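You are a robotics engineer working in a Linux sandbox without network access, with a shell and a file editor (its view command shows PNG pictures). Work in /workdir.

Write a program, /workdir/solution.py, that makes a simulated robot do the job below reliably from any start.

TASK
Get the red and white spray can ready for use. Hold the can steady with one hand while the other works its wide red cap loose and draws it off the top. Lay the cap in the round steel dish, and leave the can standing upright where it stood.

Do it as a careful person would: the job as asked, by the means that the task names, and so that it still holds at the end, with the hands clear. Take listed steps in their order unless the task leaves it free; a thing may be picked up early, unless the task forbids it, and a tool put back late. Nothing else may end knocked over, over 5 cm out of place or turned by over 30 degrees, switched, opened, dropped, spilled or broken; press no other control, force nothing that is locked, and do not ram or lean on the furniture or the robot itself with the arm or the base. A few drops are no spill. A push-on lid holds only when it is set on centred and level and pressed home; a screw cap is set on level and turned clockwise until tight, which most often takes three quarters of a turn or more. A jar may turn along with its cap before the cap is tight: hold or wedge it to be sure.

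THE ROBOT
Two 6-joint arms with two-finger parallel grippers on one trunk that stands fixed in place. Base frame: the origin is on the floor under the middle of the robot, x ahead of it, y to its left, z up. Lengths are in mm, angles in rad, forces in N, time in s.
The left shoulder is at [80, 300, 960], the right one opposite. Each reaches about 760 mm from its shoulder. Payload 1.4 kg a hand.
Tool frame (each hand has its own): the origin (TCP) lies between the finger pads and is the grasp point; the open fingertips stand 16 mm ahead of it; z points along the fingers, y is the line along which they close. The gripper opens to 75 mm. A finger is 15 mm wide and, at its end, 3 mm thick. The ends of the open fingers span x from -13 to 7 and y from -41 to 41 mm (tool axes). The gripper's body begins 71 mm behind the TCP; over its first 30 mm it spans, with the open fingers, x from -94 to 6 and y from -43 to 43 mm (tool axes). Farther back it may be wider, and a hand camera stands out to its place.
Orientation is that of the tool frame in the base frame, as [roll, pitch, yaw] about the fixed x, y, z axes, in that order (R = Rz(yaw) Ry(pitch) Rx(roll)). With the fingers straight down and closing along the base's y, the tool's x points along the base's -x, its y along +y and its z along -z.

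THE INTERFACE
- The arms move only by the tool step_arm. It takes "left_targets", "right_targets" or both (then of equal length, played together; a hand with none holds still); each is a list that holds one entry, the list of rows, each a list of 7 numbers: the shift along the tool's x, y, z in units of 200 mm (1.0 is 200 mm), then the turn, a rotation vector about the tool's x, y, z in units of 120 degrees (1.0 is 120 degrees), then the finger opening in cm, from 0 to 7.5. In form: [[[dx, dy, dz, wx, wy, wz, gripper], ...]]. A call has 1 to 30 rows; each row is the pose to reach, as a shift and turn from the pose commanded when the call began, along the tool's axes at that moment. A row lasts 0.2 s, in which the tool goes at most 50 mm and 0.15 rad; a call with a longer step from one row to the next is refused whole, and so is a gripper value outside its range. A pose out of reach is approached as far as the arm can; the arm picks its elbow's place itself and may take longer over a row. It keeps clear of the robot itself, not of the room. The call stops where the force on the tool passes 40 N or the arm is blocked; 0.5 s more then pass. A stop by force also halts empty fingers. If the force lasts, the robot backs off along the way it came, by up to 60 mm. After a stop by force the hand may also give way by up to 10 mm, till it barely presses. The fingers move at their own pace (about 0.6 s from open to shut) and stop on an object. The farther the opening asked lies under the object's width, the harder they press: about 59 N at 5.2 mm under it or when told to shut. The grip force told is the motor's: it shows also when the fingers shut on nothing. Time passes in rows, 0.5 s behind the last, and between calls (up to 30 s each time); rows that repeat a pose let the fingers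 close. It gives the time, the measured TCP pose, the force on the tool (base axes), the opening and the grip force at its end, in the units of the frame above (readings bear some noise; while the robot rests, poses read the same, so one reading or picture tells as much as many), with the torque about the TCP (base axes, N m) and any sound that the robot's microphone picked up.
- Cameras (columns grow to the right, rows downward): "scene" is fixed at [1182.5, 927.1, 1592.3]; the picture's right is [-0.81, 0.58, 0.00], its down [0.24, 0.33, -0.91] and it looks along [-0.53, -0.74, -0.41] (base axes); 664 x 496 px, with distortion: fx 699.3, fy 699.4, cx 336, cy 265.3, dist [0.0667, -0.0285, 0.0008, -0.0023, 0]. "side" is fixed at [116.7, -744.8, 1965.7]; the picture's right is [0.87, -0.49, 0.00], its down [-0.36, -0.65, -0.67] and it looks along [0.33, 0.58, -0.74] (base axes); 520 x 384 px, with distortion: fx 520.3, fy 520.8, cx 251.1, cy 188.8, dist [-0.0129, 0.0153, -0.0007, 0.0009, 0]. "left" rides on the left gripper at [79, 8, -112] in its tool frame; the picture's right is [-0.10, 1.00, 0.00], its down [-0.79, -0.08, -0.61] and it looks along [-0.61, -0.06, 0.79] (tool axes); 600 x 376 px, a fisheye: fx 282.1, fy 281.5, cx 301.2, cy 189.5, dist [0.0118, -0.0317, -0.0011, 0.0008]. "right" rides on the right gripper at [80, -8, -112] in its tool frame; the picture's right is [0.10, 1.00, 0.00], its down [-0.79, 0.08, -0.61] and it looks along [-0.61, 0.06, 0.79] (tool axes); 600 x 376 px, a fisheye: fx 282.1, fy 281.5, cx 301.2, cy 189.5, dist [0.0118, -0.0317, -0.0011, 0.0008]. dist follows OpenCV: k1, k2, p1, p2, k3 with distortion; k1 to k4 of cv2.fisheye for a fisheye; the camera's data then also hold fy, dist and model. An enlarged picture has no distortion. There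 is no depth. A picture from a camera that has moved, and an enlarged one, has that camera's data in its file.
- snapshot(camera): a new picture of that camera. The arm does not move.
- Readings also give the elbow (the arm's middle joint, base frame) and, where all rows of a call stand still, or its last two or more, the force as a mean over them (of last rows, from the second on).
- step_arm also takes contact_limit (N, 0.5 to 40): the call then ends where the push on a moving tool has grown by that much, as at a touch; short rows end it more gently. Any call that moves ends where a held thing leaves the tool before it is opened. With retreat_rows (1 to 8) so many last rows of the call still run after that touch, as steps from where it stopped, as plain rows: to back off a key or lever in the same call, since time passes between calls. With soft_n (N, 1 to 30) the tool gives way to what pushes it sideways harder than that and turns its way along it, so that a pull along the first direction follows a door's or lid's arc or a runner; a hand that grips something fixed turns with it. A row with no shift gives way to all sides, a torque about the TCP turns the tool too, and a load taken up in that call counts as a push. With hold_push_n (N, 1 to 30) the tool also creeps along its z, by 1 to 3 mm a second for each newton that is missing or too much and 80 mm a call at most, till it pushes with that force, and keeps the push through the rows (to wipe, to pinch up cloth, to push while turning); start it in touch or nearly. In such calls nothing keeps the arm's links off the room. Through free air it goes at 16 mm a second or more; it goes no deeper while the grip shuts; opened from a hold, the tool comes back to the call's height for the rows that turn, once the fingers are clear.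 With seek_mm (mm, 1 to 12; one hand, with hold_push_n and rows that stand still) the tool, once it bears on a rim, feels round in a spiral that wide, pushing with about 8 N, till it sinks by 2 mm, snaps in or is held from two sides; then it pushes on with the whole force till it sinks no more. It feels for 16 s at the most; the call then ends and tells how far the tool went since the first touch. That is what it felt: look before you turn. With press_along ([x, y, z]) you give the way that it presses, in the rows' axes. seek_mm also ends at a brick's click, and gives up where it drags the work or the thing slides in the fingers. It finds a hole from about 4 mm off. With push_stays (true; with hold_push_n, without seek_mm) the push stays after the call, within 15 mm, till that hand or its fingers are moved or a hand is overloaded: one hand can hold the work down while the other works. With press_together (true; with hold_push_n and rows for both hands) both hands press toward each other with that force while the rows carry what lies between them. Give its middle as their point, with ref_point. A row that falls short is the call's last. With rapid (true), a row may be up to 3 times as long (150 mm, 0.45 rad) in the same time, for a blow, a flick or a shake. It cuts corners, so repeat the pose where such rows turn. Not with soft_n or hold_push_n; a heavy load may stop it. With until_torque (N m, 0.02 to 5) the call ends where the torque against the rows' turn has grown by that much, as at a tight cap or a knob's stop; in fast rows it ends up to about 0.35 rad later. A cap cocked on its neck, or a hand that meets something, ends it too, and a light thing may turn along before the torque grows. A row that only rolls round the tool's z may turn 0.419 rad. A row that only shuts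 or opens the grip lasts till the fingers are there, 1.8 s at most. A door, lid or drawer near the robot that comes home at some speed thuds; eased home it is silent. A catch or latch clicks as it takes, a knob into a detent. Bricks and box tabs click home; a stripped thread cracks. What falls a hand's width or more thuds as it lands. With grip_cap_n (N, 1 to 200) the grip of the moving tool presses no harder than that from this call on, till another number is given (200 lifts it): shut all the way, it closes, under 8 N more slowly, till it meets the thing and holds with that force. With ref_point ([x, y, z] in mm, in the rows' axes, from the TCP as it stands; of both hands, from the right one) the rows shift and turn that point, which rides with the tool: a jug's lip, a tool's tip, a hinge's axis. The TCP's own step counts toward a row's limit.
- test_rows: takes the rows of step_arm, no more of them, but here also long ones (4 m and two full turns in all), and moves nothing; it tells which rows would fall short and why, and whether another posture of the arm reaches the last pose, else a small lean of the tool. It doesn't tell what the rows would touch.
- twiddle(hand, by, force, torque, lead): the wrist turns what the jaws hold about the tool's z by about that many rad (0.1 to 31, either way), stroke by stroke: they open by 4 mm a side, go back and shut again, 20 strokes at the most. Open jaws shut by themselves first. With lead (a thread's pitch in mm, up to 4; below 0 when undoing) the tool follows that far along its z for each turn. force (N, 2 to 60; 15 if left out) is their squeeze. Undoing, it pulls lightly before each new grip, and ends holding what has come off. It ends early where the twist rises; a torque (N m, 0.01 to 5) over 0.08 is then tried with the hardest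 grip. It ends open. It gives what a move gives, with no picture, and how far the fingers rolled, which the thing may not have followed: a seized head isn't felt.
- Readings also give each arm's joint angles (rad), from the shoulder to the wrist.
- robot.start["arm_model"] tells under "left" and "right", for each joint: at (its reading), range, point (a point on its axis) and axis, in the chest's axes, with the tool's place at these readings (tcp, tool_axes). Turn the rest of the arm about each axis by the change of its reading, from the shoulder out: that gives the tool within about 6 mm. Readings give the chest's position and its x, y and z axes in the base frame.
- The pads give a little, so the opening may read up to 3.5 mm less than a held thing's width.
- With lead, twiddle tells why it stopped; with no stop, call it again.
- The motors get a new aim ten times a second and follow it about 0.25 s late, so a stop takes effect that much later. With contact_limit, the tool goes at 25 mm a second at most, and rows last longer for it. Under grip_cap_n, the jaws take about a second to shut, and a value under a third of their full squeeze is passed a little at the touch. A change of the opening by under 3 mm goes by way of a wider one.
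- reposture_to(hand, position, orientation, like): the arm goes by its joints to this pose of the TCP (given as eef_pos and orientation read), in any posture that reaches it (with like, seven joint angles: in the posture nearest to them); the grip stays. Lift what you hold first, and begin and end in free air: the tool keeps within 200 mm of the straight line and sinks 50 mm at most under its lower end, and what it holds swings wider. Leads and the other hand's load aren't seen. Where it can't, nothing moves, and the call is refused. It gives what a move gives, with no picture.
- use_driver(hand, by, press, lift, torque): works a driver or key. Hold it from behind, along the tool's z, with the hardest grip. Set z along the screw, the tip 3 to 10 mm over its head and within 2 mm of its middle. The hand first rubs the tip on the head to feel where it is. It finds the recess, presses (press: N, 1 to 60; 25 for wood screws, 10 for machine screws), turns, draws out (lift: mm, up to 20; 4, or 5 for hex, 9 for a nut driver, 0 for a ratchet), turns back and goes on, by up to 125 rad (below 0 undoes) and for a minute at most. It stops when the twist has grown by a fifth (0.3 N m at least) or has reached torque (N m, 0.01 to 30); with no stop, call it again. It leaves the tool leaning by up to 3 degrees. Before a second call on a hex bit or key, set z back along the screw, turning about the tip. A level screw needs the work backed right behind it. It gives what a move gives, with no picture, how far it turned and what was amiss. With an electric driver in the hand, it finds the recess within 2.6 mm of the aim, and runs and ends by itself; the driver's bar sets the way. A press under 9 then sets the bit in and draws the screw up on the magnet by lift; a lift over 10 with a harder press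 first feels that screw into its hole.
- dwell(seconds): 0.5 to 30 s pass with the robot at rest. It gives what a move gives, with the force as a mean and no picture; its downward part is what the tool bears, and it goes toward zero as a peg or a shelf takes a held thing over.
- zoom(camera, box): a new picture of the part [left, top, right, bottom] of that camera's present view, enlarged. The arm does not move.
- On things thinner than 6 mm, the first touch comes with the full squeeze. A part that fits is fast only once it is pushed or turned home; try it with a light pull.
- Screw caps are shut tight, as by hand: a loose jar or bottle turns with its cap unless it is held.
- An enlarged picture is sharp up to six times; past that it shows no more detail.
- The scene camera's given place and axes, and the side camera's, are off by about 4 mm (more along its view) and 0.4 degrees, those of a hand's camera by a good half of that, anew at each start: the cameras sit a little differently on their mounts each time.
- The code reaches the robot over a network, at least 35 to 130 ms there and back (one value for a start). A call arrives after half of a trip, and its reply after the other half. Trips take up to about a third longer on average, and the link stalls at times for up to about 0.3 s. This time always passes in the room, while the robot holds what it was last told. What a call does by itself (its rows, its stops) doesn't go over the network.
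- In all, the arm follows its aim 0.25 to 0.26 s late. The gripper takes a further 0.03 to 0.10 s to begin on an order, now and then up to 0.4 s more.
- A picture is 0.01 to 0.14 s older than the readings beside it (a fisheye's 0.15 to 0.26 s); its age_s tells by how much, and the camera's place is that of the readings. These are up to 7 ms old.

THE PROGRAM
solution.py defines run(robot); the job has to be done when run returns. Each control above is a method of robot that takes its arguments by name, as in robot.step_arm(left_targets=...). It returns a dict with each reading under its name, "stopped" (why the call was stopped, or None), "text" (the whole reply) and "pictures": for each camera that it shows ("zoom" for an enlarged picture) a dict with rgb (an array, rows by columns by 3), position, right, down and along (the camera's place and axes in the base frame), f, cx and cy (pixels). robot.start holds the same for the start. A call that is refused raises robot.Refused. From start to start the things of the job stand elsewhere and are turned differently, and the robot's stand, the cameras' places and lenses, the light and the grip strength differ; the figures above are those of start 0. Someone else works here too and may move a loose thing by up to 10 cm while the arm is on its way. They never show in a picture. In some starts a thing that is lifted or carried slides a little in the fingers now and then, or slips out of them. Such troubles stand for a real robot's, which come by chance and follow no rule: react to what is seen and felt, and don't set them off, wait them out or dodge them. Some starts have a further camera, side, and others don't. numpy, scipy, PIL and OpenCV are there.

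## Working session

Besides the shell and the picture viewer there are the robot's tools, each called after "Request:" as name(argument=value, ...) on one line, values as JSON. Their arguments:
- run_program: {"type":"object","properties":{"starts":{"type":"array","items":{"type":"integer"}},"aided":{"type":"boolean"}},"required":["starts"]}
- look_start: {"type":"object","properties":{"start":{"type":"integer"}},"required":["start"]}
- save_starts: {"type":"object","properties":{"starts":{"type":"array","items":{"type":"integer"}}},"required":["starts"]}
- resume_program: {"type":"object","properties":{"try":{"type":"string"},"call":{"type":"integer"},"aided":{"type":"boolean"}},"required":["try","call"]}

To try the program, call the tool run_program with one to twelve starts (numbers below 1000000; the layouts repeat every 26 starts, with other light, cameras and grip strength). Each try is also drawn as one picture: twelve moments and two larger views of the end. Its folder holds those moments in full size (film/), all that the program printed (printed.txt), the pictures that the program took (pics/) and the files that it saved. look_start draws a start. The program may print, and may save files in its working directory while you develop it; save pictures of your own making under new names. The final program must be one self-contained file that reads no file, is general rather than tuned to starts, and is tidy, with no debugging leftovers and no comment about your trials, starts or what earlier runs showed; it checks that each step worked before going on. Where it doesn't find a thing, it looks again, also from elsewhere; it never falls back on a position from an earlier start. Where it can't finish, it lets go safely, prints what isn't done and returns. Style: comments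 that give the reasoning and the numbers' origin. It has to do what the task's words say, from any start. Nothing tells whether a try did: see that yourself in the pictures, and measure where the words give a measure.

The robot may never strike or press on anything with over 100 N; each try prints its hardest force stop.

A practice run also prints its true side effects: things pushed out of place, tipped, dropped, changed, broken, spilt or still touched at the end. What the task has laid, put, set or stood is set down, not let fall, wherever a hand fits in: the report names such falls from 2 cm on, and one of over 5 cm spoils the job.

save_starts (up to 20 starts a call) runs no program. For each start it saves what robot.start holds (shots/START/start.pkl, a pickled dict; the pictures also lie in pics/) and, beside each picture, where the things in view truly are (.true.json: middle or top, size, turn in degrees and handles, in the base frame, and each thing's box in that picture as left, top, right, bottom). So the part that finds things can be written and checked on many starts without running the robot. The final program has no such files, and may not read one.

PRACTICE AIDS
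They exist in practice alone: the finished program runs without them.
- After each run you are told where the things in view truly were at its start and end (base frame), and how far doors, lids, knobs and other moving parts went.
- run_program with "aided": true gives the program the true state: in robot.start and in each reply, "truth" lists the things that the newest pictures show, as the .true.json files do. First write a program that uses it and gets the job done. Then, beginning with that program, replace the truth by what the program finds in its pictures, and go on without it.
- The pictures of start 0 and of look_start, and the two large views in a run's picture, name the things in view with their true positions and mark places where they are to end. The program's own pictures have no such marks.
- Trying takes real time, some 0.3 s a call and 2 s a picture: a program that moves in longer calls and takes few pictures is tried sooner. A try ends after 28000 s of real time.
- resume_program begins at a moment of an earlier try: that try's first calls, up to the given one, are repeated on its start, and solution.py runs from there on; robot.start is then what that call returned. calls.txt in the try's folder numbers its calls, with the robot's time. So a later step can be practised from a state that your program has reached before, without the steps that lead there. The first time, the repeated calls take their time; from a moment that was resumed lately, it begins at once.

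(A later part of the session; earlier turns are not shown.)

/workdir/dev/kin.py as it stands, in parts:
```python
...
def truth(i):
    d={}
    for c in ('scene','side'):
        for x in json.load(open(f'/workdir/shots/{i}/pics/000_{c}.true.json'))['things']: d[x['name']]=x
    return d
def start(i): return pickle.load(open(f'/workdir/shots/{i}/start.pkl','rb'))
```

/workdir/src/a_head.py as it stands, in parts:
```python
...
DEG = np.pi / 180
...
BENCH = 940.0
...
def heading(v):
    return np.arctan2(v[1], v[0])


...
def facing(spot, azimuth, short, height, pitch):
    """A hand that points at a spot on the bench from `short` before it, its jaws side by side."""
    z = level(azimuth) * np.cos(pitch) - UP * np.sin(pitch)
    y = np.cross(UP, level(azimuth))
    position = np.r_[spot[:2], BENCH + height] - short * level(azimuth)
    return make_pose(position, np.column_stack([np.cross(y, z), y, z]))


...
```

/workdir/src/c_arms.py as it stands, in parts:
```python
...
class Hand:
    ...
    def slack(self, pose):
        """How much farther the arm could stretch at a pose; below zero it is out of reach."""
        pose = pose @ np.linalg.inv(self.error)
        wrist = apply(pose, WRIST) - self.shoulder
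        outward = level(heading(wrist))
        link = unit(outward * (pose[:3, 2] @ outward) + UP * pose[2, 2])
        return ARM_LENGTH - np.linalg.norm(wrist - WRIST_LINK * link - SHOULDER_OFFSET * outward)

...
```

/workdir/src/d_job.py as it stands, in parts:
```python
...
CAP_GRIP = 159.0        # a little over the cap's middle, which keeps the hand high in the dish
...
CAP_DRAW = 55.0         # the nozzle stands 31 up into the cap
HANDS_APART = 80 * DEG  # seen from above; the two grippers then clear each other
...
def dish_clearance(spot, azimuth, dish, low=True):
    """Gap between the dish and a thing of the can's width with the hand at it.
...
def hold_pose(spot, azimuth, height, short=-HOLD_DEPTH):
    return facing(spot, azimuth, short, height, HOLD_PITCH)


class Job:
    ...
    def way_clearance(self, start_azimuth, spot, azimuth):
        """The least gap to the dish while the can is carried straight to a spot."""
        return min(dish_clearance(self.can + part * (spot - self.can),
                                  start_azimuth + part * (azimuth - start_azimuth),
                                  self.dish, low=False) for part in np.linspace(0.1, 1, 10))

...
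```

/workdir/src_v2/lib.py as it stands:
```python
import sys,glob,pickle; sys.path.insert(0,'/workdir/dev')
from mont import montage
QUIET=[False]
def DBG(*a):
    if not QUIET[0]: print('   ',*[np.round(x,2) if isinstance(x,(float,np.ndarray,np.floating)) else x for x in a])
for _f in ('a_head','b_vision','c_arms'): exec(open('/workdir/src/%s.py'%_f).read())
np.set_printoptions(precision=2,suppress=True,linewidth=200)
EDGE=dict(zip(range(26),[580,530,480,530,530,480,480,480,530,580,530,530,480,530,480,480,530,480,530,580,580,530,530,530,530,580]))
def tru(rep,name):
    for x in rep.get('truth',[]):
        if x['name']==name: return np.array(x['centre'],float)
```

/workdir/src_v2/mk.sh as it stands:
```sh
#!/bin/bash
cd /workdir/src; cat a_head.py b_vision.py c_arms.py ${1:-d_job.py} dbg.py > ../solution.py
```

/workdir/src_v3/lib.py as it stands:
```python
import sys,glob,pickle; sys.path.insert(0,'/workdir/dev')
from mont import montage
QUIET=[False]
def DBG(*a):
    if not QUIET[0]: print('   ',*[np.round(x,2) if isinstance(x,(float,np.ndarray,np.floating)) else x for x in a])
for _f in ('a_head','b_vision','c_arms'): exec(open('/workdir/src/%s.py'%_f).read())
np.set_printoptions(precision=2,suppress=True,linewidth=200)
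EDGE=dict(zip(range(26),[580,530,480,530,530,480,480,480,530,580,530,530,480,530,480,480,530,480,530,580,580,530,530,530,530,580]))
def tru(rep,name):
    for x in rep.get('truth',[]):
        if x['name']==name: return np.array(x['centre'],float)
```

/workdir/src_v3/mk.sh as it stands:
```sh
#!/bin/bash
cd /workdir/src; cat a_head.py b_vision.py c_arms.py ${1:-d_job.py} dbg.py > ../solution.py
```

```bash
cd /workdir/src; cat > t_plan3.py <<'E'
exec(open('lib.py').read()); exec(open('d_job.py').read()); import kin,time
QUIET[0]=True
class Rb: pass
i=20; r=Rb(); r.start=kin.start(i); T=kin.truth(i)
for dx in (0,8,16):
    j=Job(r); o=np.array([dx,0,0.])
    d=T.get('steel parts dish') or T['parts dish']; j.dish=np.r_[np.array(d.get('centre',d.get('top')),float)[:2],BENCH]+o; j.can=np.r_[T['lid']['centre'][:2],BENCH]+o; j.edge=EDGE[i]+dx
    a0=heading(j.can-j.right.shoulder); print('dx',dx)
    for y in range(-106,80,16):
        s=np.array([j.edge+46,y,BENCH]); az=40*DEG
        print(y,'gap %.0f way %.0f'%(dish_clearance(s,az,j.dish),j.way_clearance(a0,s,az)),'lslack',[round(j.left.slack(facing(s,az-HANDS_APART,0,CAP_GRIP+CAP_DRAW,p*DEG))) for p in (15,10,5,0)],'rslack %.0f'%j.right.slack(hold_pose(s,az,122)))
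E
python3 t_plan3.py
```

```text
dx 0
-106 gap 32 way 32 lslack [-30, -12, 4, 18] rslack 104
-90 gap 24 way 24 lslack [-22, -5, 12, 26] rslack 101
-74 gap 18 way 18 lslack [-15, 2, 19, 33] rslack 97
-58 gap 13 way 14 lslack [-9, 9, 26, 40] rslack 93
-42 gap 6 way 12 lslack [-2, 16, 32, 47] rslack 89
-26 gap 2 way 10 lslack [4, 22, 39, 54] rslack 84
-10 gap 2 way 8 lslack [9, 28, 44, 59] rslack 78
6 gap 4 way 7 lslack [15, 33, 50, 65] rslack 73
22 gap 9 way 5 lslack [19, 38, 55, 70] rslack 66
38 gap 17 way 5 lslack [24, 42, 59, 75] rslack 60
54 gap 26 way 4 lslack [28, 46, 64, 79] rslack 53
70 gap 37 way 3 lslack [31, 50, 67, 83] rslack 45
dx 8
-106 gap 32 way 32 lslack [-35, -18, -2, 12] rslack 97
-90 gap 24 way 24 lslack [-28, -10, 6, 20] rslack 94
-74 gap 18 way 18 lslack [-21, -3, 13, 27] rslack 90
-58 gap 13 way 14 lslack [-14, 3, 20, 34] rslack 86
-42 gap 6 way 12 lslack [-8, 10, 26, 41] rslack 82
-26 gap 2 way 10 lslack [-2, 16, 32, 47] rslack 77
-10 gap 2 way 8 lslack [4, 22, 38, 53] rslack 72
6 gap 4 way 7 lslack [9, 27, 44, 59] rslack 66
22 gap 9 way 5 lslack [13, 32, 49, 64] rslack 60
38 gap 17 way 5 lslack [18, 36, 53, 68] rslack 53
54 gap 26 way 4 lslack [22, 40, 57, 73] rslack 46
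70 gap 37 way 3 lslack [25, 44, 61, 76] rslack 39
dx 16
-106 gap 32 way 32 lslack [-41, -23, -8, 7] rslack 90
-90 gap 24 way 24 lslack [-34, -16, 0, 14] rslack 87
-74 gap 18 way 18 lslack [-27, -9, 7, 21] rslack 83
-58 gap 13 way 14 lslack [-20, -2, 14, 28] rslack 80
-42 gap 6 way 12 lslack [-14, 4, 20, 35] rslack 75
-26 gap 2 way 10 lslack [-8, 10, 26, 41] rslack 70
-10 gap 2 way 8 lslack [-2, 16, 32, 47] rslack 65
6 gap 4 way 7 lslack [3, 21, 37, 52] rslack 59
22 gap 9 way 5 lslack [7, 26, 42, 57] rslack 53
38 gap 17 way 5 lslack [12, 30, 47, 62] rslack 47
54 gap 26 way 4 lslack [16, 34, 51, 66] rslack 40
70 gap 37 way 3 lslack [19, 38, 55, 70] rslack 33
```

```bash
cd /workdir && ls && cat mk.sh && wc -l src/*.py && cat src/a_head.py
```

```text
dev
pics
runs
shots
solution.py
src
src_v1
src_v2
src_v3
start0
survey.py
survey2.pycat: mk.sh: No such file or directory
```

```bash
cd /workdir && cat src/b_vision.py
```

```text
# ---------------------------------------------------------------------------------------------
# Seeing
# ---------------------------------------------------------------------------------------------

class View:
    """A picture, the camera that took it, and maps of the colours that matter."""

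    def __init__(self, picture):
        u, _, vt = np.linalg.svd(np.array([picture[k] for k in ("right", "down", "along")], float))
        self.pose = make_pose(picture["position"], (u @ vt).T)
        self.focal = np.array([picture["f"], picture.get("fy", picture["f"])])
        self.centre = np.array([picture["cx"], picture["cy"]]) - 0.5
        self.dist = picture.get("dist")
        self.fisheye = picture.get("model") == "fisheye"

        self.rgb = cv2.GaussianBlur(np.asarray(picture["rgb"], np.float32), (0, 0), 0.7)
        r, g, b = np.moveaxis(self.rgb, -1, 0)
        top, low = self.rgb.max(-1), self.rgb.min(-1)
        # Wood falls evenly from red through green to blue (1 : 0.78 : 0.55); the paint drops at
        # once (1 : 0.26 : 0.26). So r - 2g + b is near zero on wood under any light.
        self.redness = np.minimum(r - g, r - 2 * g + b)
        self.red = np.clip((self.redness / (r + 15) - 0.2) / 0.3, 0, 1)
        self.pale = (np.clip((0.45 - (top - low) / (top + 1)) / 0.15, 0, 1)
                     * np.clip((top - 50) / 40, 0, 1))
        self.wood = np.clip(((r - b) / (r + 30) - 0.12) / 0.15, 0, 1) * (1 - self.red)

    @property
    def position(self):
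        return self.pose[:3, 3]

    def project(self, points):
        """Pixels of points, and which of them lie in the picture."""
        x, y, z = np.moveaxis((points - self.position) @ self.pose[:3, :3], -1, 0)
        radius = np.maximum(np.hypot(x, y), 1e-9)
        angle = np.arctan2(radius, z)
        # The lens formulas hold only within the field of view.
        ahead = angle < (1.05 if self.fisheye else 0.85)
        if self.fisheye:
            gain = angle * np.polyval([*self.dist[::-1], 1], angle ** 2) / radius
            a, b = x * gain, y * gain
        else:
            z = np.where(ahead, z, 1e9)
            a, b = x / z, y / z
            if self.dist is not None:
                k1, k2, p1, p2, k3 = self.dist
                r2 = a * a + b * b
                gain = np.polyval([k3, k2, k1, 1], r2)
                a, b = (a * gain + 2 * p1 * a * b + p2 * (r2 + 2 * a * a),
                        b * gain + p1 * (r2 + 2 * b * b) + 2 * p2 * a * b)
        pixels = np.stack([a, b], -1) * self.focal + self.centre
        inside = ((pixels >= 0) & (pixels <= np.array(self.rgb.shape[1::-1]) - 1)).all(-1)
        return pixels, ahead & inside

    def sample(self, image, points):
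        """What an image shows at a table of points, and which of them are in view."""
        pixels, seen = self.project(points)
        pixels = pixels.astype(np.float32)
        # cv2.remap takes fewer than 32768 rows at a time.
        parts = [cv2.remap(image, pixels[i:i + 30000], None, cv2.INTER_LINEAR,
                           borderMode=cv2.BORDER_REPLICATE) for i in range(0, len(pixels), 30000)]
        return np.concatenate(parts), seen

    def share(self, image, feet, angles, heights, radius, unseen=0.0):
        """Mean of an image over a patch of an upright cylinder, for each foot point.

        The angles, in degrees, count from the side that faces the camera.
        """
        front = unit((self.position - feet) * [1, 1, 0])[:, None]
        angle, height = (m.reshape(1, -1, 1) for m in np.meshgrid(np.radians(angles), heights))
        around = np.cos(angle) * front + np.sin(angle) * np.cross(UP, front)
        value, seen = self.sample(image, feet[:, None] + radius * around + height * UP)
        return np.where(seen, value, unseen).mean(1)


def can_likeness(view, feet, capped):
    """For each foot point, 0 to 1: a white body, with red just where the can has it.

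    The red is that of the cap or, once it is off, of the band round the label's foot.
    """
    heights, beyond = ([135, 152, 169], 184) if capped else ([7, 11], -6)
    red = view.share(view.red, feet, [-55, -25, 0, 25, 55], heights, 33, 0 if capped else 0.5)
    score = np.zeros(len(feet))
    feet = feet[red > 0.2]
    if len(feet):
        body = view.share(view.pale, feet, [-50, -20, 20, 50], [90, 108, 122], 33, unseen=0.3)
        wider = view.share(view.red, feet, [-90, 90], heights, 41)
        longer = view.share(view.red, feet, [-30, 0, 30] + capped * [150, 180, 210], [beyond], 33)
        score[red > 0.2] = red[red > 0.2] * body * (1 - 0.6 * wider) * (1 - 0.3 * longer)
    return score


def can_outline(view, foot, axis, capped):
    """Points on the can's outline, their outward normals and weights, and which bound red."""
    offset = view.position - foot
    eye_height = offset @ axis
    reach = np.linalg.norm(offset - eye_height * axis)
    front = unit(offset - eye_height * axis)
    across = np.cross(axis, front)
    rows = []

    def sides(radius, heights, weight, red):
        for sign in (-1, 1):
            normal = radius / reach * front + sign * np.sqrt(1 - (radius / reach) ** 2) * across
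            rows.extend((foot + radius * normal + h * axis, normal, weight, red) for h in heights)

    def arc(radius, height, middle, count, outward, weight, red):
        for angle in np.radians(middle + np.linspace(-60, 60, count)):
            radial = np.cos(angle) * front + np.sin(angle) * across
            point = foot + radius * radial + height * axis
            normal = unit(np.cross(point - view.position, np.cross(axis, radial)))
            rows.append((point, normal * np.sign(normal @ axis) * outward, weight, red))

    def dome(radius, height, weight):
        sight = offset - height * axis
        near, sight = radius / np.linalg.norm(sight), unit(sight)
        for angle in np.radians([-62, -54, -46, -38, 38, 46, 54, 62]):
            outward = np.cos(angle) * np.cross(sight, across) + np.sin(angle) * across
            normal = near * sight + np.sqrt(1 - near ** 2) * outward
            rows.append((foot + height * axis + radius * normal, normal, weight, False))

    # The label runs from a red band 3.5 over the bench up to 125.5. Arcs weigh most, as they
    # alone tell the height and the lean.
    sides(CAN_RADIUS, np.linspace(18, 120, 18), 0.4, False)
    sides(CAN_RADIUS, (6, 9, 12), 0.8, True)
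    arc(CAN_RADIUS, 3.5, 0, 9, -1, 2.0, True)
    if capped:      # the cap tapers from radius 32.8 to a rounded top of 30.5
        sides(32.6, np.linspace(134, 147, 4), 0.8, True)
        sides(32.2, np.linspace(151, 168, 5), 0.8, True)
        arc(32.8, CAP_BOTTOM, 0, 11, -1, 1.5, True)
        arc(30.5, CAP_TOP, 180 if eye_height > CAP_TOP else 0, 9, 1, 1.2, True)
    else:           # the steel shoulder is part of a ball
        arc(CAN_RADIUS, 125.5, 0, 11, 1, 1.2, False)
        dome(34.0, 115.5, 1.0)
    return [np.array(column) for column in zip(*rows)]


def edge_profiles(view, points, normals, red, reach, pixel):
    """Across each outline point: offsets, edge strength, and how well red ends there."""
    step = max(pixel / 2, 0.25)
    count = int(np.ceil(reach / step)) + 2
    offsets = step * np.arange(-count, count + 1)
    lines = points[:, None] + normals[:, None] * offsets[:, None]
    colour, seen = view.sample(view.rgb, lines)
    redness, _ = view.sample(view.redness, lines)
    beyond, _ = view.sample(view.red, lines + normals[:, None] * (3 * pixel + 1))
    within, _ = view.sample(view.red, lines - normals[:, None] * (2 * pixel + 2))
    seen, beyond, within = seen[:, 2:-2], beyond[:, 2:-2], within[:, 2:-2]
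    # Steps count relative to the brightness: a quarter of it, or 0.15 in redness, is a clear edge.
    bright = colour.max(-1)[:, 2:-2] + 30
    any_step = np.linalg.norm(colour[:, 4:] - colour[:, :-4], axis=-1) / (0.25 * bright)
    red_step = np.maximum(redness[:, :-4] - redness[:, 4:], 0) / (0.15 * bright)
    strength = np.where(red[:, None], red_step * (1 - 0.8 * beyond), any_step) * seen
    return offsets[2:-2], strength, (within - 1.5 * beyond) * seen * red[:, None], seen


def best_change(offsets, strength, region, weights, slopes, prior, spread, pixel):
    """The change of pose that lays the outline on the most edges, by narrowing random search.

    Print on the label and things behind the can give many false edges, among which a plain
    descent would stick.
    """
    random = np.random.default_rng(0)
    step, span = offsets[1] - offsets[0], offsets[-1] / 5
    peaks = np.tanh(strength) * (strength >= maximum_filter1d(strength, 5, axis=1))
    # Draw changes in a measure in which one unit moves the outline by about 1 mm.
    metric = slopes.T @ slopes / len(slopes) + np.diag((3 / spread) ** 2)
    scale = np.linalg.cholesky(np.linalg.inv(metric)).T
    changes = np.vstack([np.zeros(5), random.normal(size=(6000, 5)) @ scale * span])
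    for blur in np.geomspace(max(0.8 * span, pixel), max(0.7 * pixel, 0.4), 6):
        width = int(np.ceil(2 * blur / step))
        table = np.max([np.roll(peaks, k, 1) * np.exp(-0.5 * (k * step / blur) ** 2)
                        for k in range(-width, width + 1)], axis=0)
        table = (table + 0.7 * region) * weights[:, None]
        index = np.rint((changes @ slopes.T - offsets[0]) / step).astype(int)
        score = table[np.arange(len(table)), index.clip(0, len(offsets) - 1)].sum(1)
        score -= 0.5 * (((changes - prior) / spread) ** 2).sum(1)
        best = changes[np.argsort(-score)[:60]]
        jitter = random.normal(size=(2400, 5)) @ scale * blur / 2
        changes = np.vstack([best, np.repeat(best, 40, 0) + jitter])
    return best[0]


def fit_can(view, guess, spread, capped):
    """The can's foot and axis, and the share of its outline that lies on edges.

    `spread` tells how far x, y, z and the two leans may be from an upright can at `guess`.
    """
    start = state = np.r_[guess, 0.0, 0.0]
    for reach in (30, 16, 8, 4, 3):
        foot, axis = state[:3], unit(np.r_[state[3:], 1])
        points, normals, weights, red = can_outline(view, foot, axis, capped)
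        pixel = np.linalg.norm(points - view.position, axis=1).mean() / view.focal[0]
        offsets, strength, region, seen = edge_profiles(view, points, normals, red, reach, pixel)
        arms = points - foot
        slopes = np.c_[normals, normals[:, :2] * arms[:, 2:] - normals[:, 2:] * arms[:, :2]]
        prior = start - state
        change = best_change(offsets, strength, region, weights, slopes, prior, spread, pixel)
        base, state = state, state + change

    # Polish on the nearest edges, placed to a part of a pixel.
    noise = max(0.6 * pixel, 0.4)
    rows = np.arange(len(points))
    peaks = strength * (strength >= maximum_filter1d(strength, 3, axis=1))
    for _ in range(3):
        nearness = np.exp(-0.5 * ((offsets - (slopes @ change)[:, None]) / (3 * noise)) ** 2)
        index = (peaks * nearness).argmax(1).clip(1, len(offsets) - 2)
        a, b, c = (strength[rows, index + k] for k in (-1, 0, 1))
        part = np.clip(0.5 * (a - c) / np.minimum(a - 2 * b + c, -1e-6), -1, 1)
        found = offsets[index] + part * (offsets[1] - offsets[0])
        miss = (found - slopes @ change) / (1.5 * noise)
        trust = (b > 0.25) * weights * np.tanh(b) / (noise * (1 + miss ** 2)) ** 2
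        change = np.linalg.solve(slopes.T @ (slopes * trust[:, None]) + np.diag(spread ** -2.0),
                                 slopes.T @ (trust * found) + prior / spread ** 2)
    on_edge = (b > 0.25) & (abs(found - slopes @ change) < 2 * noise)
    state = base + change
    quality = on_edge.sum() / max(seen[:, len(offsets) // 2].sum(), len(points) / 2)
    return state[:3], unit(np.r_[state[3:], 1]), quality


def find_can(view, near, half, capped):
    """The can's foot and axis within `half` of a place, or None."""
    feet = grid(near, half, 6)
    score = can_likeness(view, feet, capped)
    # The colours tell the distance poorly, so of like scores the nearest to the place comes first.
    score *= 1 - 0.1 * np.linalg.norm(feet - near, axis=1) / max(*half, 1)
    if not view.fisheye:    # a fixed camera is true enough to take the can as upright
        spread = np.array([12, 12, 12 if half[2] else 0.01, 1e-4, 1e-4])
    elif any(half):
        spread = np.array([30, 30, 30, 0.08, 0.08])
    else:                   # the hand has just seen it, so its own error has changed little
        spread = np.array([6, 6, 3, 0.015, 0.015])
    # A true fit has 0.65 to 1 of its outline on edges; a false one seldom over a half.
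    found, best = None, 0.55
    for _ in range(4):
        if score.max() < 0.22 or best > 0.75:
            break
        guess = feet[score.argmax()]
        foot, axis, quality = fit_can(view, guess, spread, capped)
        DBG('can', score.max(), quality, foot, axis, guess)
        if quality > best:
            found, best = (foot, axis), quality
        score[np.linalg.norm(feet - guess, axis=1) < 30] = 0
    return found


def ring_scores(view, lines, xs, ys, height, radius, under_rim):
    """For each centre (x, y), -1 to 1: how well the picture's lines run along a level circle."""
    plane = np.stack(np.meshgrid(xs, ys, [height], indexing="ij"), -1)[:, :, 0]
    direction, seen = view.sample(lines, plane)
    direction = (direction @ [1, 1j]) * seen
    along_x, along_y = np.gradient(view.project(plane)[0] @ [1, 1j])
    step, total, count = xs[1] - xs[0], 0.0, 0.0
    for angle in np.arange(48) * 2 * np.pi / 48:
        cos, sin = np.cos(angle), np.sin(angle)
        tangent = cos * along_y - sin * along_x
        match = -(direction * np.conj(tangent ** 2)).real / np.maximum(abs(tangent) ** 2, 1e-9)
        to_centre = np.array([[1, 0, -radius * sin / step], [0, 1, -radius * cos / step]])
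        # A point inside the dish counts only if the line of sight clears the rim.
        radial = radius * np.array([cos, sin])
        rise = (view.position[:2] - plane[..., :2] - radial) / (view.position[2] - height)
        shown = np.linalg.norm(radial + under_rim * rise, axis=-1) <= DISH_RADIUS + 0.1
        total += shown * cv2.warpAffine(match.astype(np.float32), to_centre, match.shape[::-1])
        count += shown
    return total / np.maximum(count, 1)


def find_dish(view, near, half, lifts=(0,)):
    """The dish's foot and a score, by the circles of its rim and floor.

    Steel takes any colour from white to brown, so only its edges tell. `lifts` are the errors
    of height to allow for.
    """
    shade = np.log(view.rgb + 25)
    gx, gy = (cv2.Sobel(shade, cv2.CV_32F, *order) / 8 for order in ((1, 0), (0, 1)))
    tensor = np.dstack([t.sum(2) for t in (gx * gx - gy * gy, 2 * gx * gy, gx * gx + gy * gy)])
    tensor = cv2.GaussianBlur(tensor, (0, 0), 1.0)
    # The doubled angle of the local gradient; it fades below 6 % a pixel, as in wood grain.
    lines = tensor[..., :2] / (tensor[..., 2:] + 0.06 ** 2)
    lines[cv2.dilate(view.red, np.ones((9, 9))) > 0.6] = 0     # the cap has a round rim too
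    xs, ys = (near[k] + np.arange(-half[k] - DISH_RADIUS, half[k] + DISH_RADIUS, 2.5) for k in (0, 1))
    found = []
    for lift in lifts:
        base = BENCH + lift
        score = (0.7 * ring_scores(view, lines, xs, ys, base + DISH_RIM, DISH_RADIUS, 0)
                 + 0.3 * ring_scores(view, lines, xs, ys, base + DISH_FLOOR, DISH_FLOOR_RADIUS,
                                     DISH_RIM - DISH_FLOOR))
        i, j = np.unravel_index(score.argmax(), score.shape)
        found.append((np.array([xs[i], ys[j], base]), score[i, j]))
    DBG('dish', max(found, key=lambda item: item[1]))
    return max(found, key=lambda item: item[1])


def find_edge(view, foot):
    """How far the bench's front edge lies before a point on it, and its slant; or None.

    The edge is the straight line where wood gives way to the dark below. Seen from the robot's
    side that is the lower edge of the bench top.
    """
    distance = np.arange(20.0, 320.0, 2.0)[:, None, None]
    sideways = np.arange(-220.0, 221.0, 8.0)[None, :, None]
    best, edge = 0.15, None
    for slant in np.arange(-9, 9.1, 1.0) * DEG:
        inward = level(slant)
        top = foot - distance * inward + sideways * np.cross(UP, inward)
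        from_front = ((top - view.position) @ inward > 0)[..., None]
        rim = top - BENCH_THICKNESS * UP * from_front
        across = 3 * (inward + UP * from_front)
        inner, seen_inner = view.sample(view.wood, rim + across)
        outer, seen_outer = view.sample(view.wood, rim - across)
        surface = sum(view.sample(view.wood, top + d * inward)[0] for d in (8, 20, 40)) / 3
        score = ((inner - outer) * surface * seen_inner * seen_outer).mean(1)
        score = np.convolve(score, np.ones(3) / 3, "same")
        if score.max() > best:
            best, edge = score.max(), (distance.flat[score.argmax()], slant)
    DBG('edge', best, edge)
    return edge


def find_cap(view, centres):
    """Among given centres, that of a red thing of the cap's size, whichever way it lies; or None.

    Its outline is always between 23 (half its height) and 40 (half its diagonal) from the centre.
    """
    sight = unit(view.position - centres)[:, None]
    across = unit(np.cross(UP, sight))
    angle = (np.arange(12) * np.pi / 6)[None, :, None]
    ring = np.cos(angle) * across + np.sin(angle) * np.cross(sight, across)
    inner, middle, rim, outer = (
        np.prod(view.sample(view.red, centres[:, None] + radius * ring), 0).mean(1)
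        for radius in (10, 22, 28, 48))
    score = inner * middle * (1 - outer)
    DBG('cap', score.max(), centres[score.argmax()])
    if score.max() < 0.55:      # the cap scores over 0.85, the label's red panel up to 0.4
        return None
    # The score has a flat top; the ring nearest the outline finds the middle of it.
    score *= 1 + rim
    near = np.linalg.norm(centres - centres[score.argmax()], axis=1) < 30
    return centres[near & (score > 0.92 * score.max())].mean(0)
```

```bash
cd /workdir/src && ls && cat mk.sh && wc -l *.py && cat a_head.py && cat c_arms.py
```

```text
a_head.py
b_vision.py
c_arms.py
d_job.py
dbg.py
drop.py
lib.py
mk.sh
shove.py
t_after.py
t_bare.py
t_bare0.py
t_dish.py
t_horn.py
t_last.py
t_last2.py
t_match.py
t_mid.py
t_over.py
t_plan.py
t_plan2.py
t_plan3.py
x_block.py
x_dip.py
x_head.py
x_over.py
x_pull.py
#!/bin/bash
cd /workdir/src; cat a_head.py b_vision.py c_arms.py ${1:-d_job.py} dbg.py > ../solution.py
   88 a_head.py
  339 b_vision.py
  180 c_arms.py
  622 d_job.py
   31 dbg.py
   19 drop.py
   11 lib.py
   19 shove.py
   13 t_after.py
   10 t_bare.py
   14 t_bare0.py
   12 t_dish.py
   15 t_horn.py
   26 t_last.py
   20 t_last2.py
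   42 t_match.py
    6 t_mid.py
   16 t_over.py
   13 t_plan.py
   15 t_plan2.py
   11 t_plan3.py
   16 x_block.py
   13 x_dip.py
  247 x_head.py
   13 x_over.py
   16 x_pull.py
 1827 total
"""Draw the cap off the spray can, lay it in the steel dish, leave the can where it stood.

The right hand holds the can and the left hand takes the cap. The arms cannot reach down on
the can from above, so both come in nearly level. The fingers are tall plates, and the two
hands clear each other only when the right one grips near the can's foot. Its camera then hangs
lower than the bench top, which is possible only near the front edge. A can that stands farther
in, or beyond the left hand's reach, is therefore set at the edge first and put back afterwards.

Lengths are in mm and angles in rad, in the base frame. A pose is a 4 x 4 matrix.
"""
from contextlib import suppress
from itertools import product

import cv2
import numpy as np
from scipy.ndimage import maximum_filter1d
from scipy.spatial.transform import Rotation

DEG = np.pi / 180
UP = np.array([0.0, 0.0, 1.0])

# The workplace, as measured. Heights of things count from the bench top.
BENCH = 940.0
BENCH_THICKNESS = 22.0
CAN_RADIUS = 32.5
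CAP_BOTTOM, CAP_TOP = 130.0, 175.0
DISH_RADIUS, DISH_RIM = 74.0, 42.0
DISH_FLOOR_RADIUS, DISH_FLOOR = 62.0, 14.0


class Trouble(Exception):
    """A step did not work."""


class Blocked(Trouble):
    """A hand stayed so far behind its aim that the robot gave the move up."""


def unit(v):
    return v / np.linalg.norm(v, axis=-1, keepdims=True)


def distance(a, b):
    """Seen from above."""
    return np.hypot(a[0] - b[0], a[1] - b[1])


def heading(v):
    return np.arctan2(v[1], v[0])


def level(azimuth):
    return np.array([np.cos(azimuth), np.sin(azimuth), 0.0])


def make_pose(position, axes):
    pose = np.eye(4)
    pose[:3, :3], pose[:3, 3] = axes, position
    return pose


def shifted(pose, by):
    return make_pose(pose[:3, 3] + by, pose[:3, :3])


def turning(rotvec, about):
    """The motion that turns things about a point."""
    turn = Rotation.from_rotvec(rotvec).as_matrix()
    return make_pose(about - turn @ about, turn)


def apply(pose, point):
    return pose[:3, :3] @ point + pose[:3, 3]


def facing(spot, azimuth, short, height, pitch):
    """A hand that points at a spot on the bench from `short` before it, its jaws side by side."""
    z = level(azimuth) * np.cos(pitch) - UP * np.sin(pitch)
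    y = np.cross(UP, level(azimuth))
    position = np.r_[spot[:2], BENCH + height] - short * level(azimuth)
    return make_pose(position, np.column_stack([np.cross(y, z), y, z]))


def grid(middle, half, step):
    """Points that fill a box."""
    ticks = [m + step * np.arange(-(h // step), h // step + 1) for m, h in zip(middle, half)]
    return np.stack(np.meshgrid(*ticks, indexing="ij"), -1).reshape(-1, 3)


# ---------------------------------------------------------------------------------------------
# Moving
# ---------------------------------------------------------------------------------------------

OPEN, SHUT = 7.5, 0.0
# From the arm model: the wrist axes cross at this point of the tool frame, 74 beyond the end
# of the forearm; the shoulder's hinge is 20 off its upright axis; the two long links make 516.
WRIST = np.array([-44.0, 0.0, -166.0])
WRIST_LINK, SHOULDER_OFFSET, ARM_LENGTH = 74.0, 20.0, 516.0
# N m per rad, fitted to how far the hand gives under a known pull: about 8 mm and 1 degree a N.
JOINT_STIFFNESS = {0: 80.0, 1: 80.0, 3: 80.0, 4: 40.0, 5: 10.0, 6: 10.0}
# Lower corners of the hand camera in the tool frame: the lowest part of a level hand.
CAMERA_CORNERS = np.array([[99.0, 0.0, -120.0], [85.0, 0.0, -102.0]])


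class Hand:
    """One arm: where it is read to be, where it truly is, and where it was told to be."""

    def __init__(self, rig, name):
        self.rig, self.name = rig, name
        self.model = rig.robot.start["arm_model"][name]
        self.shoulder = np.array(self.model["point"][0]) * [1, 1, 0] + rig.reading["chest position"]
        self.error = np.eye(4)      # the true tool frame within the read one, learnt by looking
        self.aim = self.read_pose
        self.opening = OPEN
        self.idle_sag = 0.0         # how far it hung under its aim when it last gripped

    @property
    def read_pose(self):
        axes = Rotation.from_euler("xyz", self.rig.reading[self.name + "_orientation"])
        return make_pose(self.rig.reading[self.name + "_eef_pos"], axes.as_matrix())

    @property
    def pose(self):
        return self.read_pose @ self.error

    @property
    def position(self):
        return self.pose[:3, 3]

    @property
    def holds(self):
        """Can and cap are 66 wide, the cap is 45 high, and the pads give up to 3.5."""
        return self.opening == SHUT and 40 < self.rig.reading[self.name + "_width"] < 71

    @property
    def load(self):
        """What it has come to bear since it gripped, in N. The sag tells this best."""
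        return (self.aim[2, 3] - self.read_pose[2, 3] - self.idle_sag) / self.give()[0][2]

    def correct(self, motion):
        """Learn that the hand truly is where `motion` takes the pose believed so far.

        A hand is off its reading by up to 40 and 9 degrees, and the first look, from which all
        places count, by up to 25. More than that is a false sight.
        """
        error = np.linalg.inv(self.read_pose) @ motion @ self.pose
        if (np.linalg.norm(error[:3, 3]) > 65
                or Rotation.from_matrix(error[:3, :3]).magnitude() > 11 * DEG):
            self.error = np.eye(4)
            raise Trouble(f"what the {self.name} hand sees does not fit its readings")
        self.error = error

    def slack(self, pose):
        """How much farther the arm could stretch at a pose; below zero it is out of reach."""
        pose = pose @ np.linalg.inv(self.error)
        wrist = apply(pose, WRIST) - self.shoulder
        outward = level(heading(wrist))
        link = unit(outward * (pose[:3, 2] @ outward) + UP * pose[2, 2])
        return ARM_LENGTH - np.linalg.norm(wrist - WRIST_LINK * link - SHOULDER_OFFSET * outward)

    def give(self):
        """Shift and turn of the aim that add 1 N upward at the TCP and no other load."""
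        angles, chain, axes, points = self.rig.reading[self.name + "_joint angles"], np.eye(4), [], []
        for joint in JOINT_STIFFNESS:
            axis, point = (np.array(self.model[key][joint], float) for key in ("axis", "point"))
            axes.append(chain[:3, :3] @ axis)
            points.append(apply(chain, point))
            chain = chain @ turning(axis * (angles[joint] - self.model["at"][joint]), point)
        levers = np.cross(axes, apply(chain, np.array(self.model["tcp"])) - np.array(points))
        turns = levers[:, 2] / 1000 / list(JOINT_STIFFNESS.values())
        return turns @ levers, turns @ np.array(axes)

    def loaded_aim(self, force, aim=None):
        """The aim at which a hand that cannot move bears upward with `force` more."""
        aim = self.aim if aim is None else aim
        shift, turn = self.give()
        return shifted(turning(force * turn, aim[:3, 3]) @ aim, force * shift)

    def move(self, target, speed=150.0, within=None):
        """Go straight to a true pose; with `within`, correct until the TCP is that near.

        The soft joints rest off their aim, so the aim is moved by what is still missing.
        """
        for attempt in range(5 if within else 1):
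            now, wanted = self.read_pose, target @ np.linalg.inv(self.error)
            shift = wanted[:3, 3] - now[:3, 3]
            if attempt:
                miss = np.linalg.norm(shift)
                if miss < within:
                    break
                shift *= min(1, 15 / miss)      # a blocked hand shall not lean on anything
            axes = wanted[:3, :3] @ now[:3, :3].T @ self.aim[:3, :3]
            self.rig.step({self: make_pose(self.aim[:3, 3] + shift, axes)}, speed)
        DBG('move', self, target)
        if within and np.linalg.norm(self.position - target[:3, 3]) > within + 7:
            self.rig.step({self: self.read_pose})
            raise Trouble(f"the {self.name} hand did not get to its place")

    def set_jaws(self, opening):
        self.opening = opening
        self.rig.step({self: self.aim}, rest=3)
        DBG('jaws', self)

    def grip(self):
        self.set_jaws(SHUT)
        self.idle_sag = self.aim[2, 3] - self.read_pose[2, 3]
        if not self.holds:
            raise Trouble(f"the {self.name} hand's grip missed")

    def back_off(self, by):
        """Draw back level, the way the fingers came."""
        self.move(shifted(self.pose, -by * level(heading(self.pose[:3, 2]))), speed=60)

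    def set_down(self, lowest, load):
        """Sink, a newton at a time, until the hand bears only `load` or its TCP is at `lowest`."""
        for _ in range(30):
            if self.load < load or self.position[2] < lowest:
                break
            self.rig.step({self: self.loaded_aim(-1)}, speed=40)
            DBG('down', self, self.load)


class Rig:
    """The robot: its newest readings, its hands and its cameras."""

    def __init__(self, robot):
        self.robot, self.reading = robot, robot.start
        self.left, self.right = Hand(self, "left"), Hand(self, "right")
        self.fixed_cameras = [c for c in ("side", "scene") if c in robot.start["pictures"]]
        self.offsets = {}       # of the fixed cameras from their given places, once learnt

    def step(self, aims, speed=150.0, rest=1):
        """Take the hands' aims in a straight line to new ones."""
        changes = {}
        for hand, aim in aims.items():
            change = np.linalg.inv(hand.aim) @ aim
            changes[hand] = (change[:3, 3], Rotation.from_matrix(change[:3, :3]).as_rotvec())
        # A row lasts 0.2 s and may hold 50 mm and 0.15 rad; 0.12 rad leaves room for rounding.
        count = max(max(np.linalg.norm(shift) / (0.2 * speed), np.linalg.norm(turn) / 0.12)
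                    for shift, turn in changes.values())
        count = int(np.clip(np.ceil(count), 1, 30 - rest))
        parts = [k / count for k in range(1, count + 1)] + [1.0] * rest
        targets = {hand.name + "_targets":
                   [[[*(part * shift / 200), *(part * turn / (120 * DEG)), hand.opening]
                     for part in parts]] for hand, (shift, turn) in changes.items()}
        try:
            self.reading = self.robot.step_arm(**targets)
        except self.robot.Refused as refusal:
            raise Trouble(f"a move was refused ({refusal})") from refusal
        stopped = self.reading["stopped"]
        for hand, aim in aims.items():
            # Where a move fell short, the robot's next one starts from where the hand got to.
            fell_short = stopped or f"{hand.name} hand out of reach" in self.reading["text"]
            hand.aim = hand.read_pose if fell_short else aim
        if stopped:
            raise (Blocked if "blocked" in stopped else Trouble)(f"a move was {stopped}")

    def view(self, hand):
        """A picture from a hand's camera, placed where the hand is believed to be."""
        view = View(self.robot.snapshot(camera=hand.name)["pictures"][hand.name])
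        view.pose = hand.pose @ np.linalg.inv(hand.read_pose) @ view.pose
        return view

    def fixed_view(self, camera):
        view = View(self.robot.snapshot(camera=camera)["pictures"][camera])
        view.pose = shifted(view.pose, self.offsets.get(camera, 0))
        return view
```

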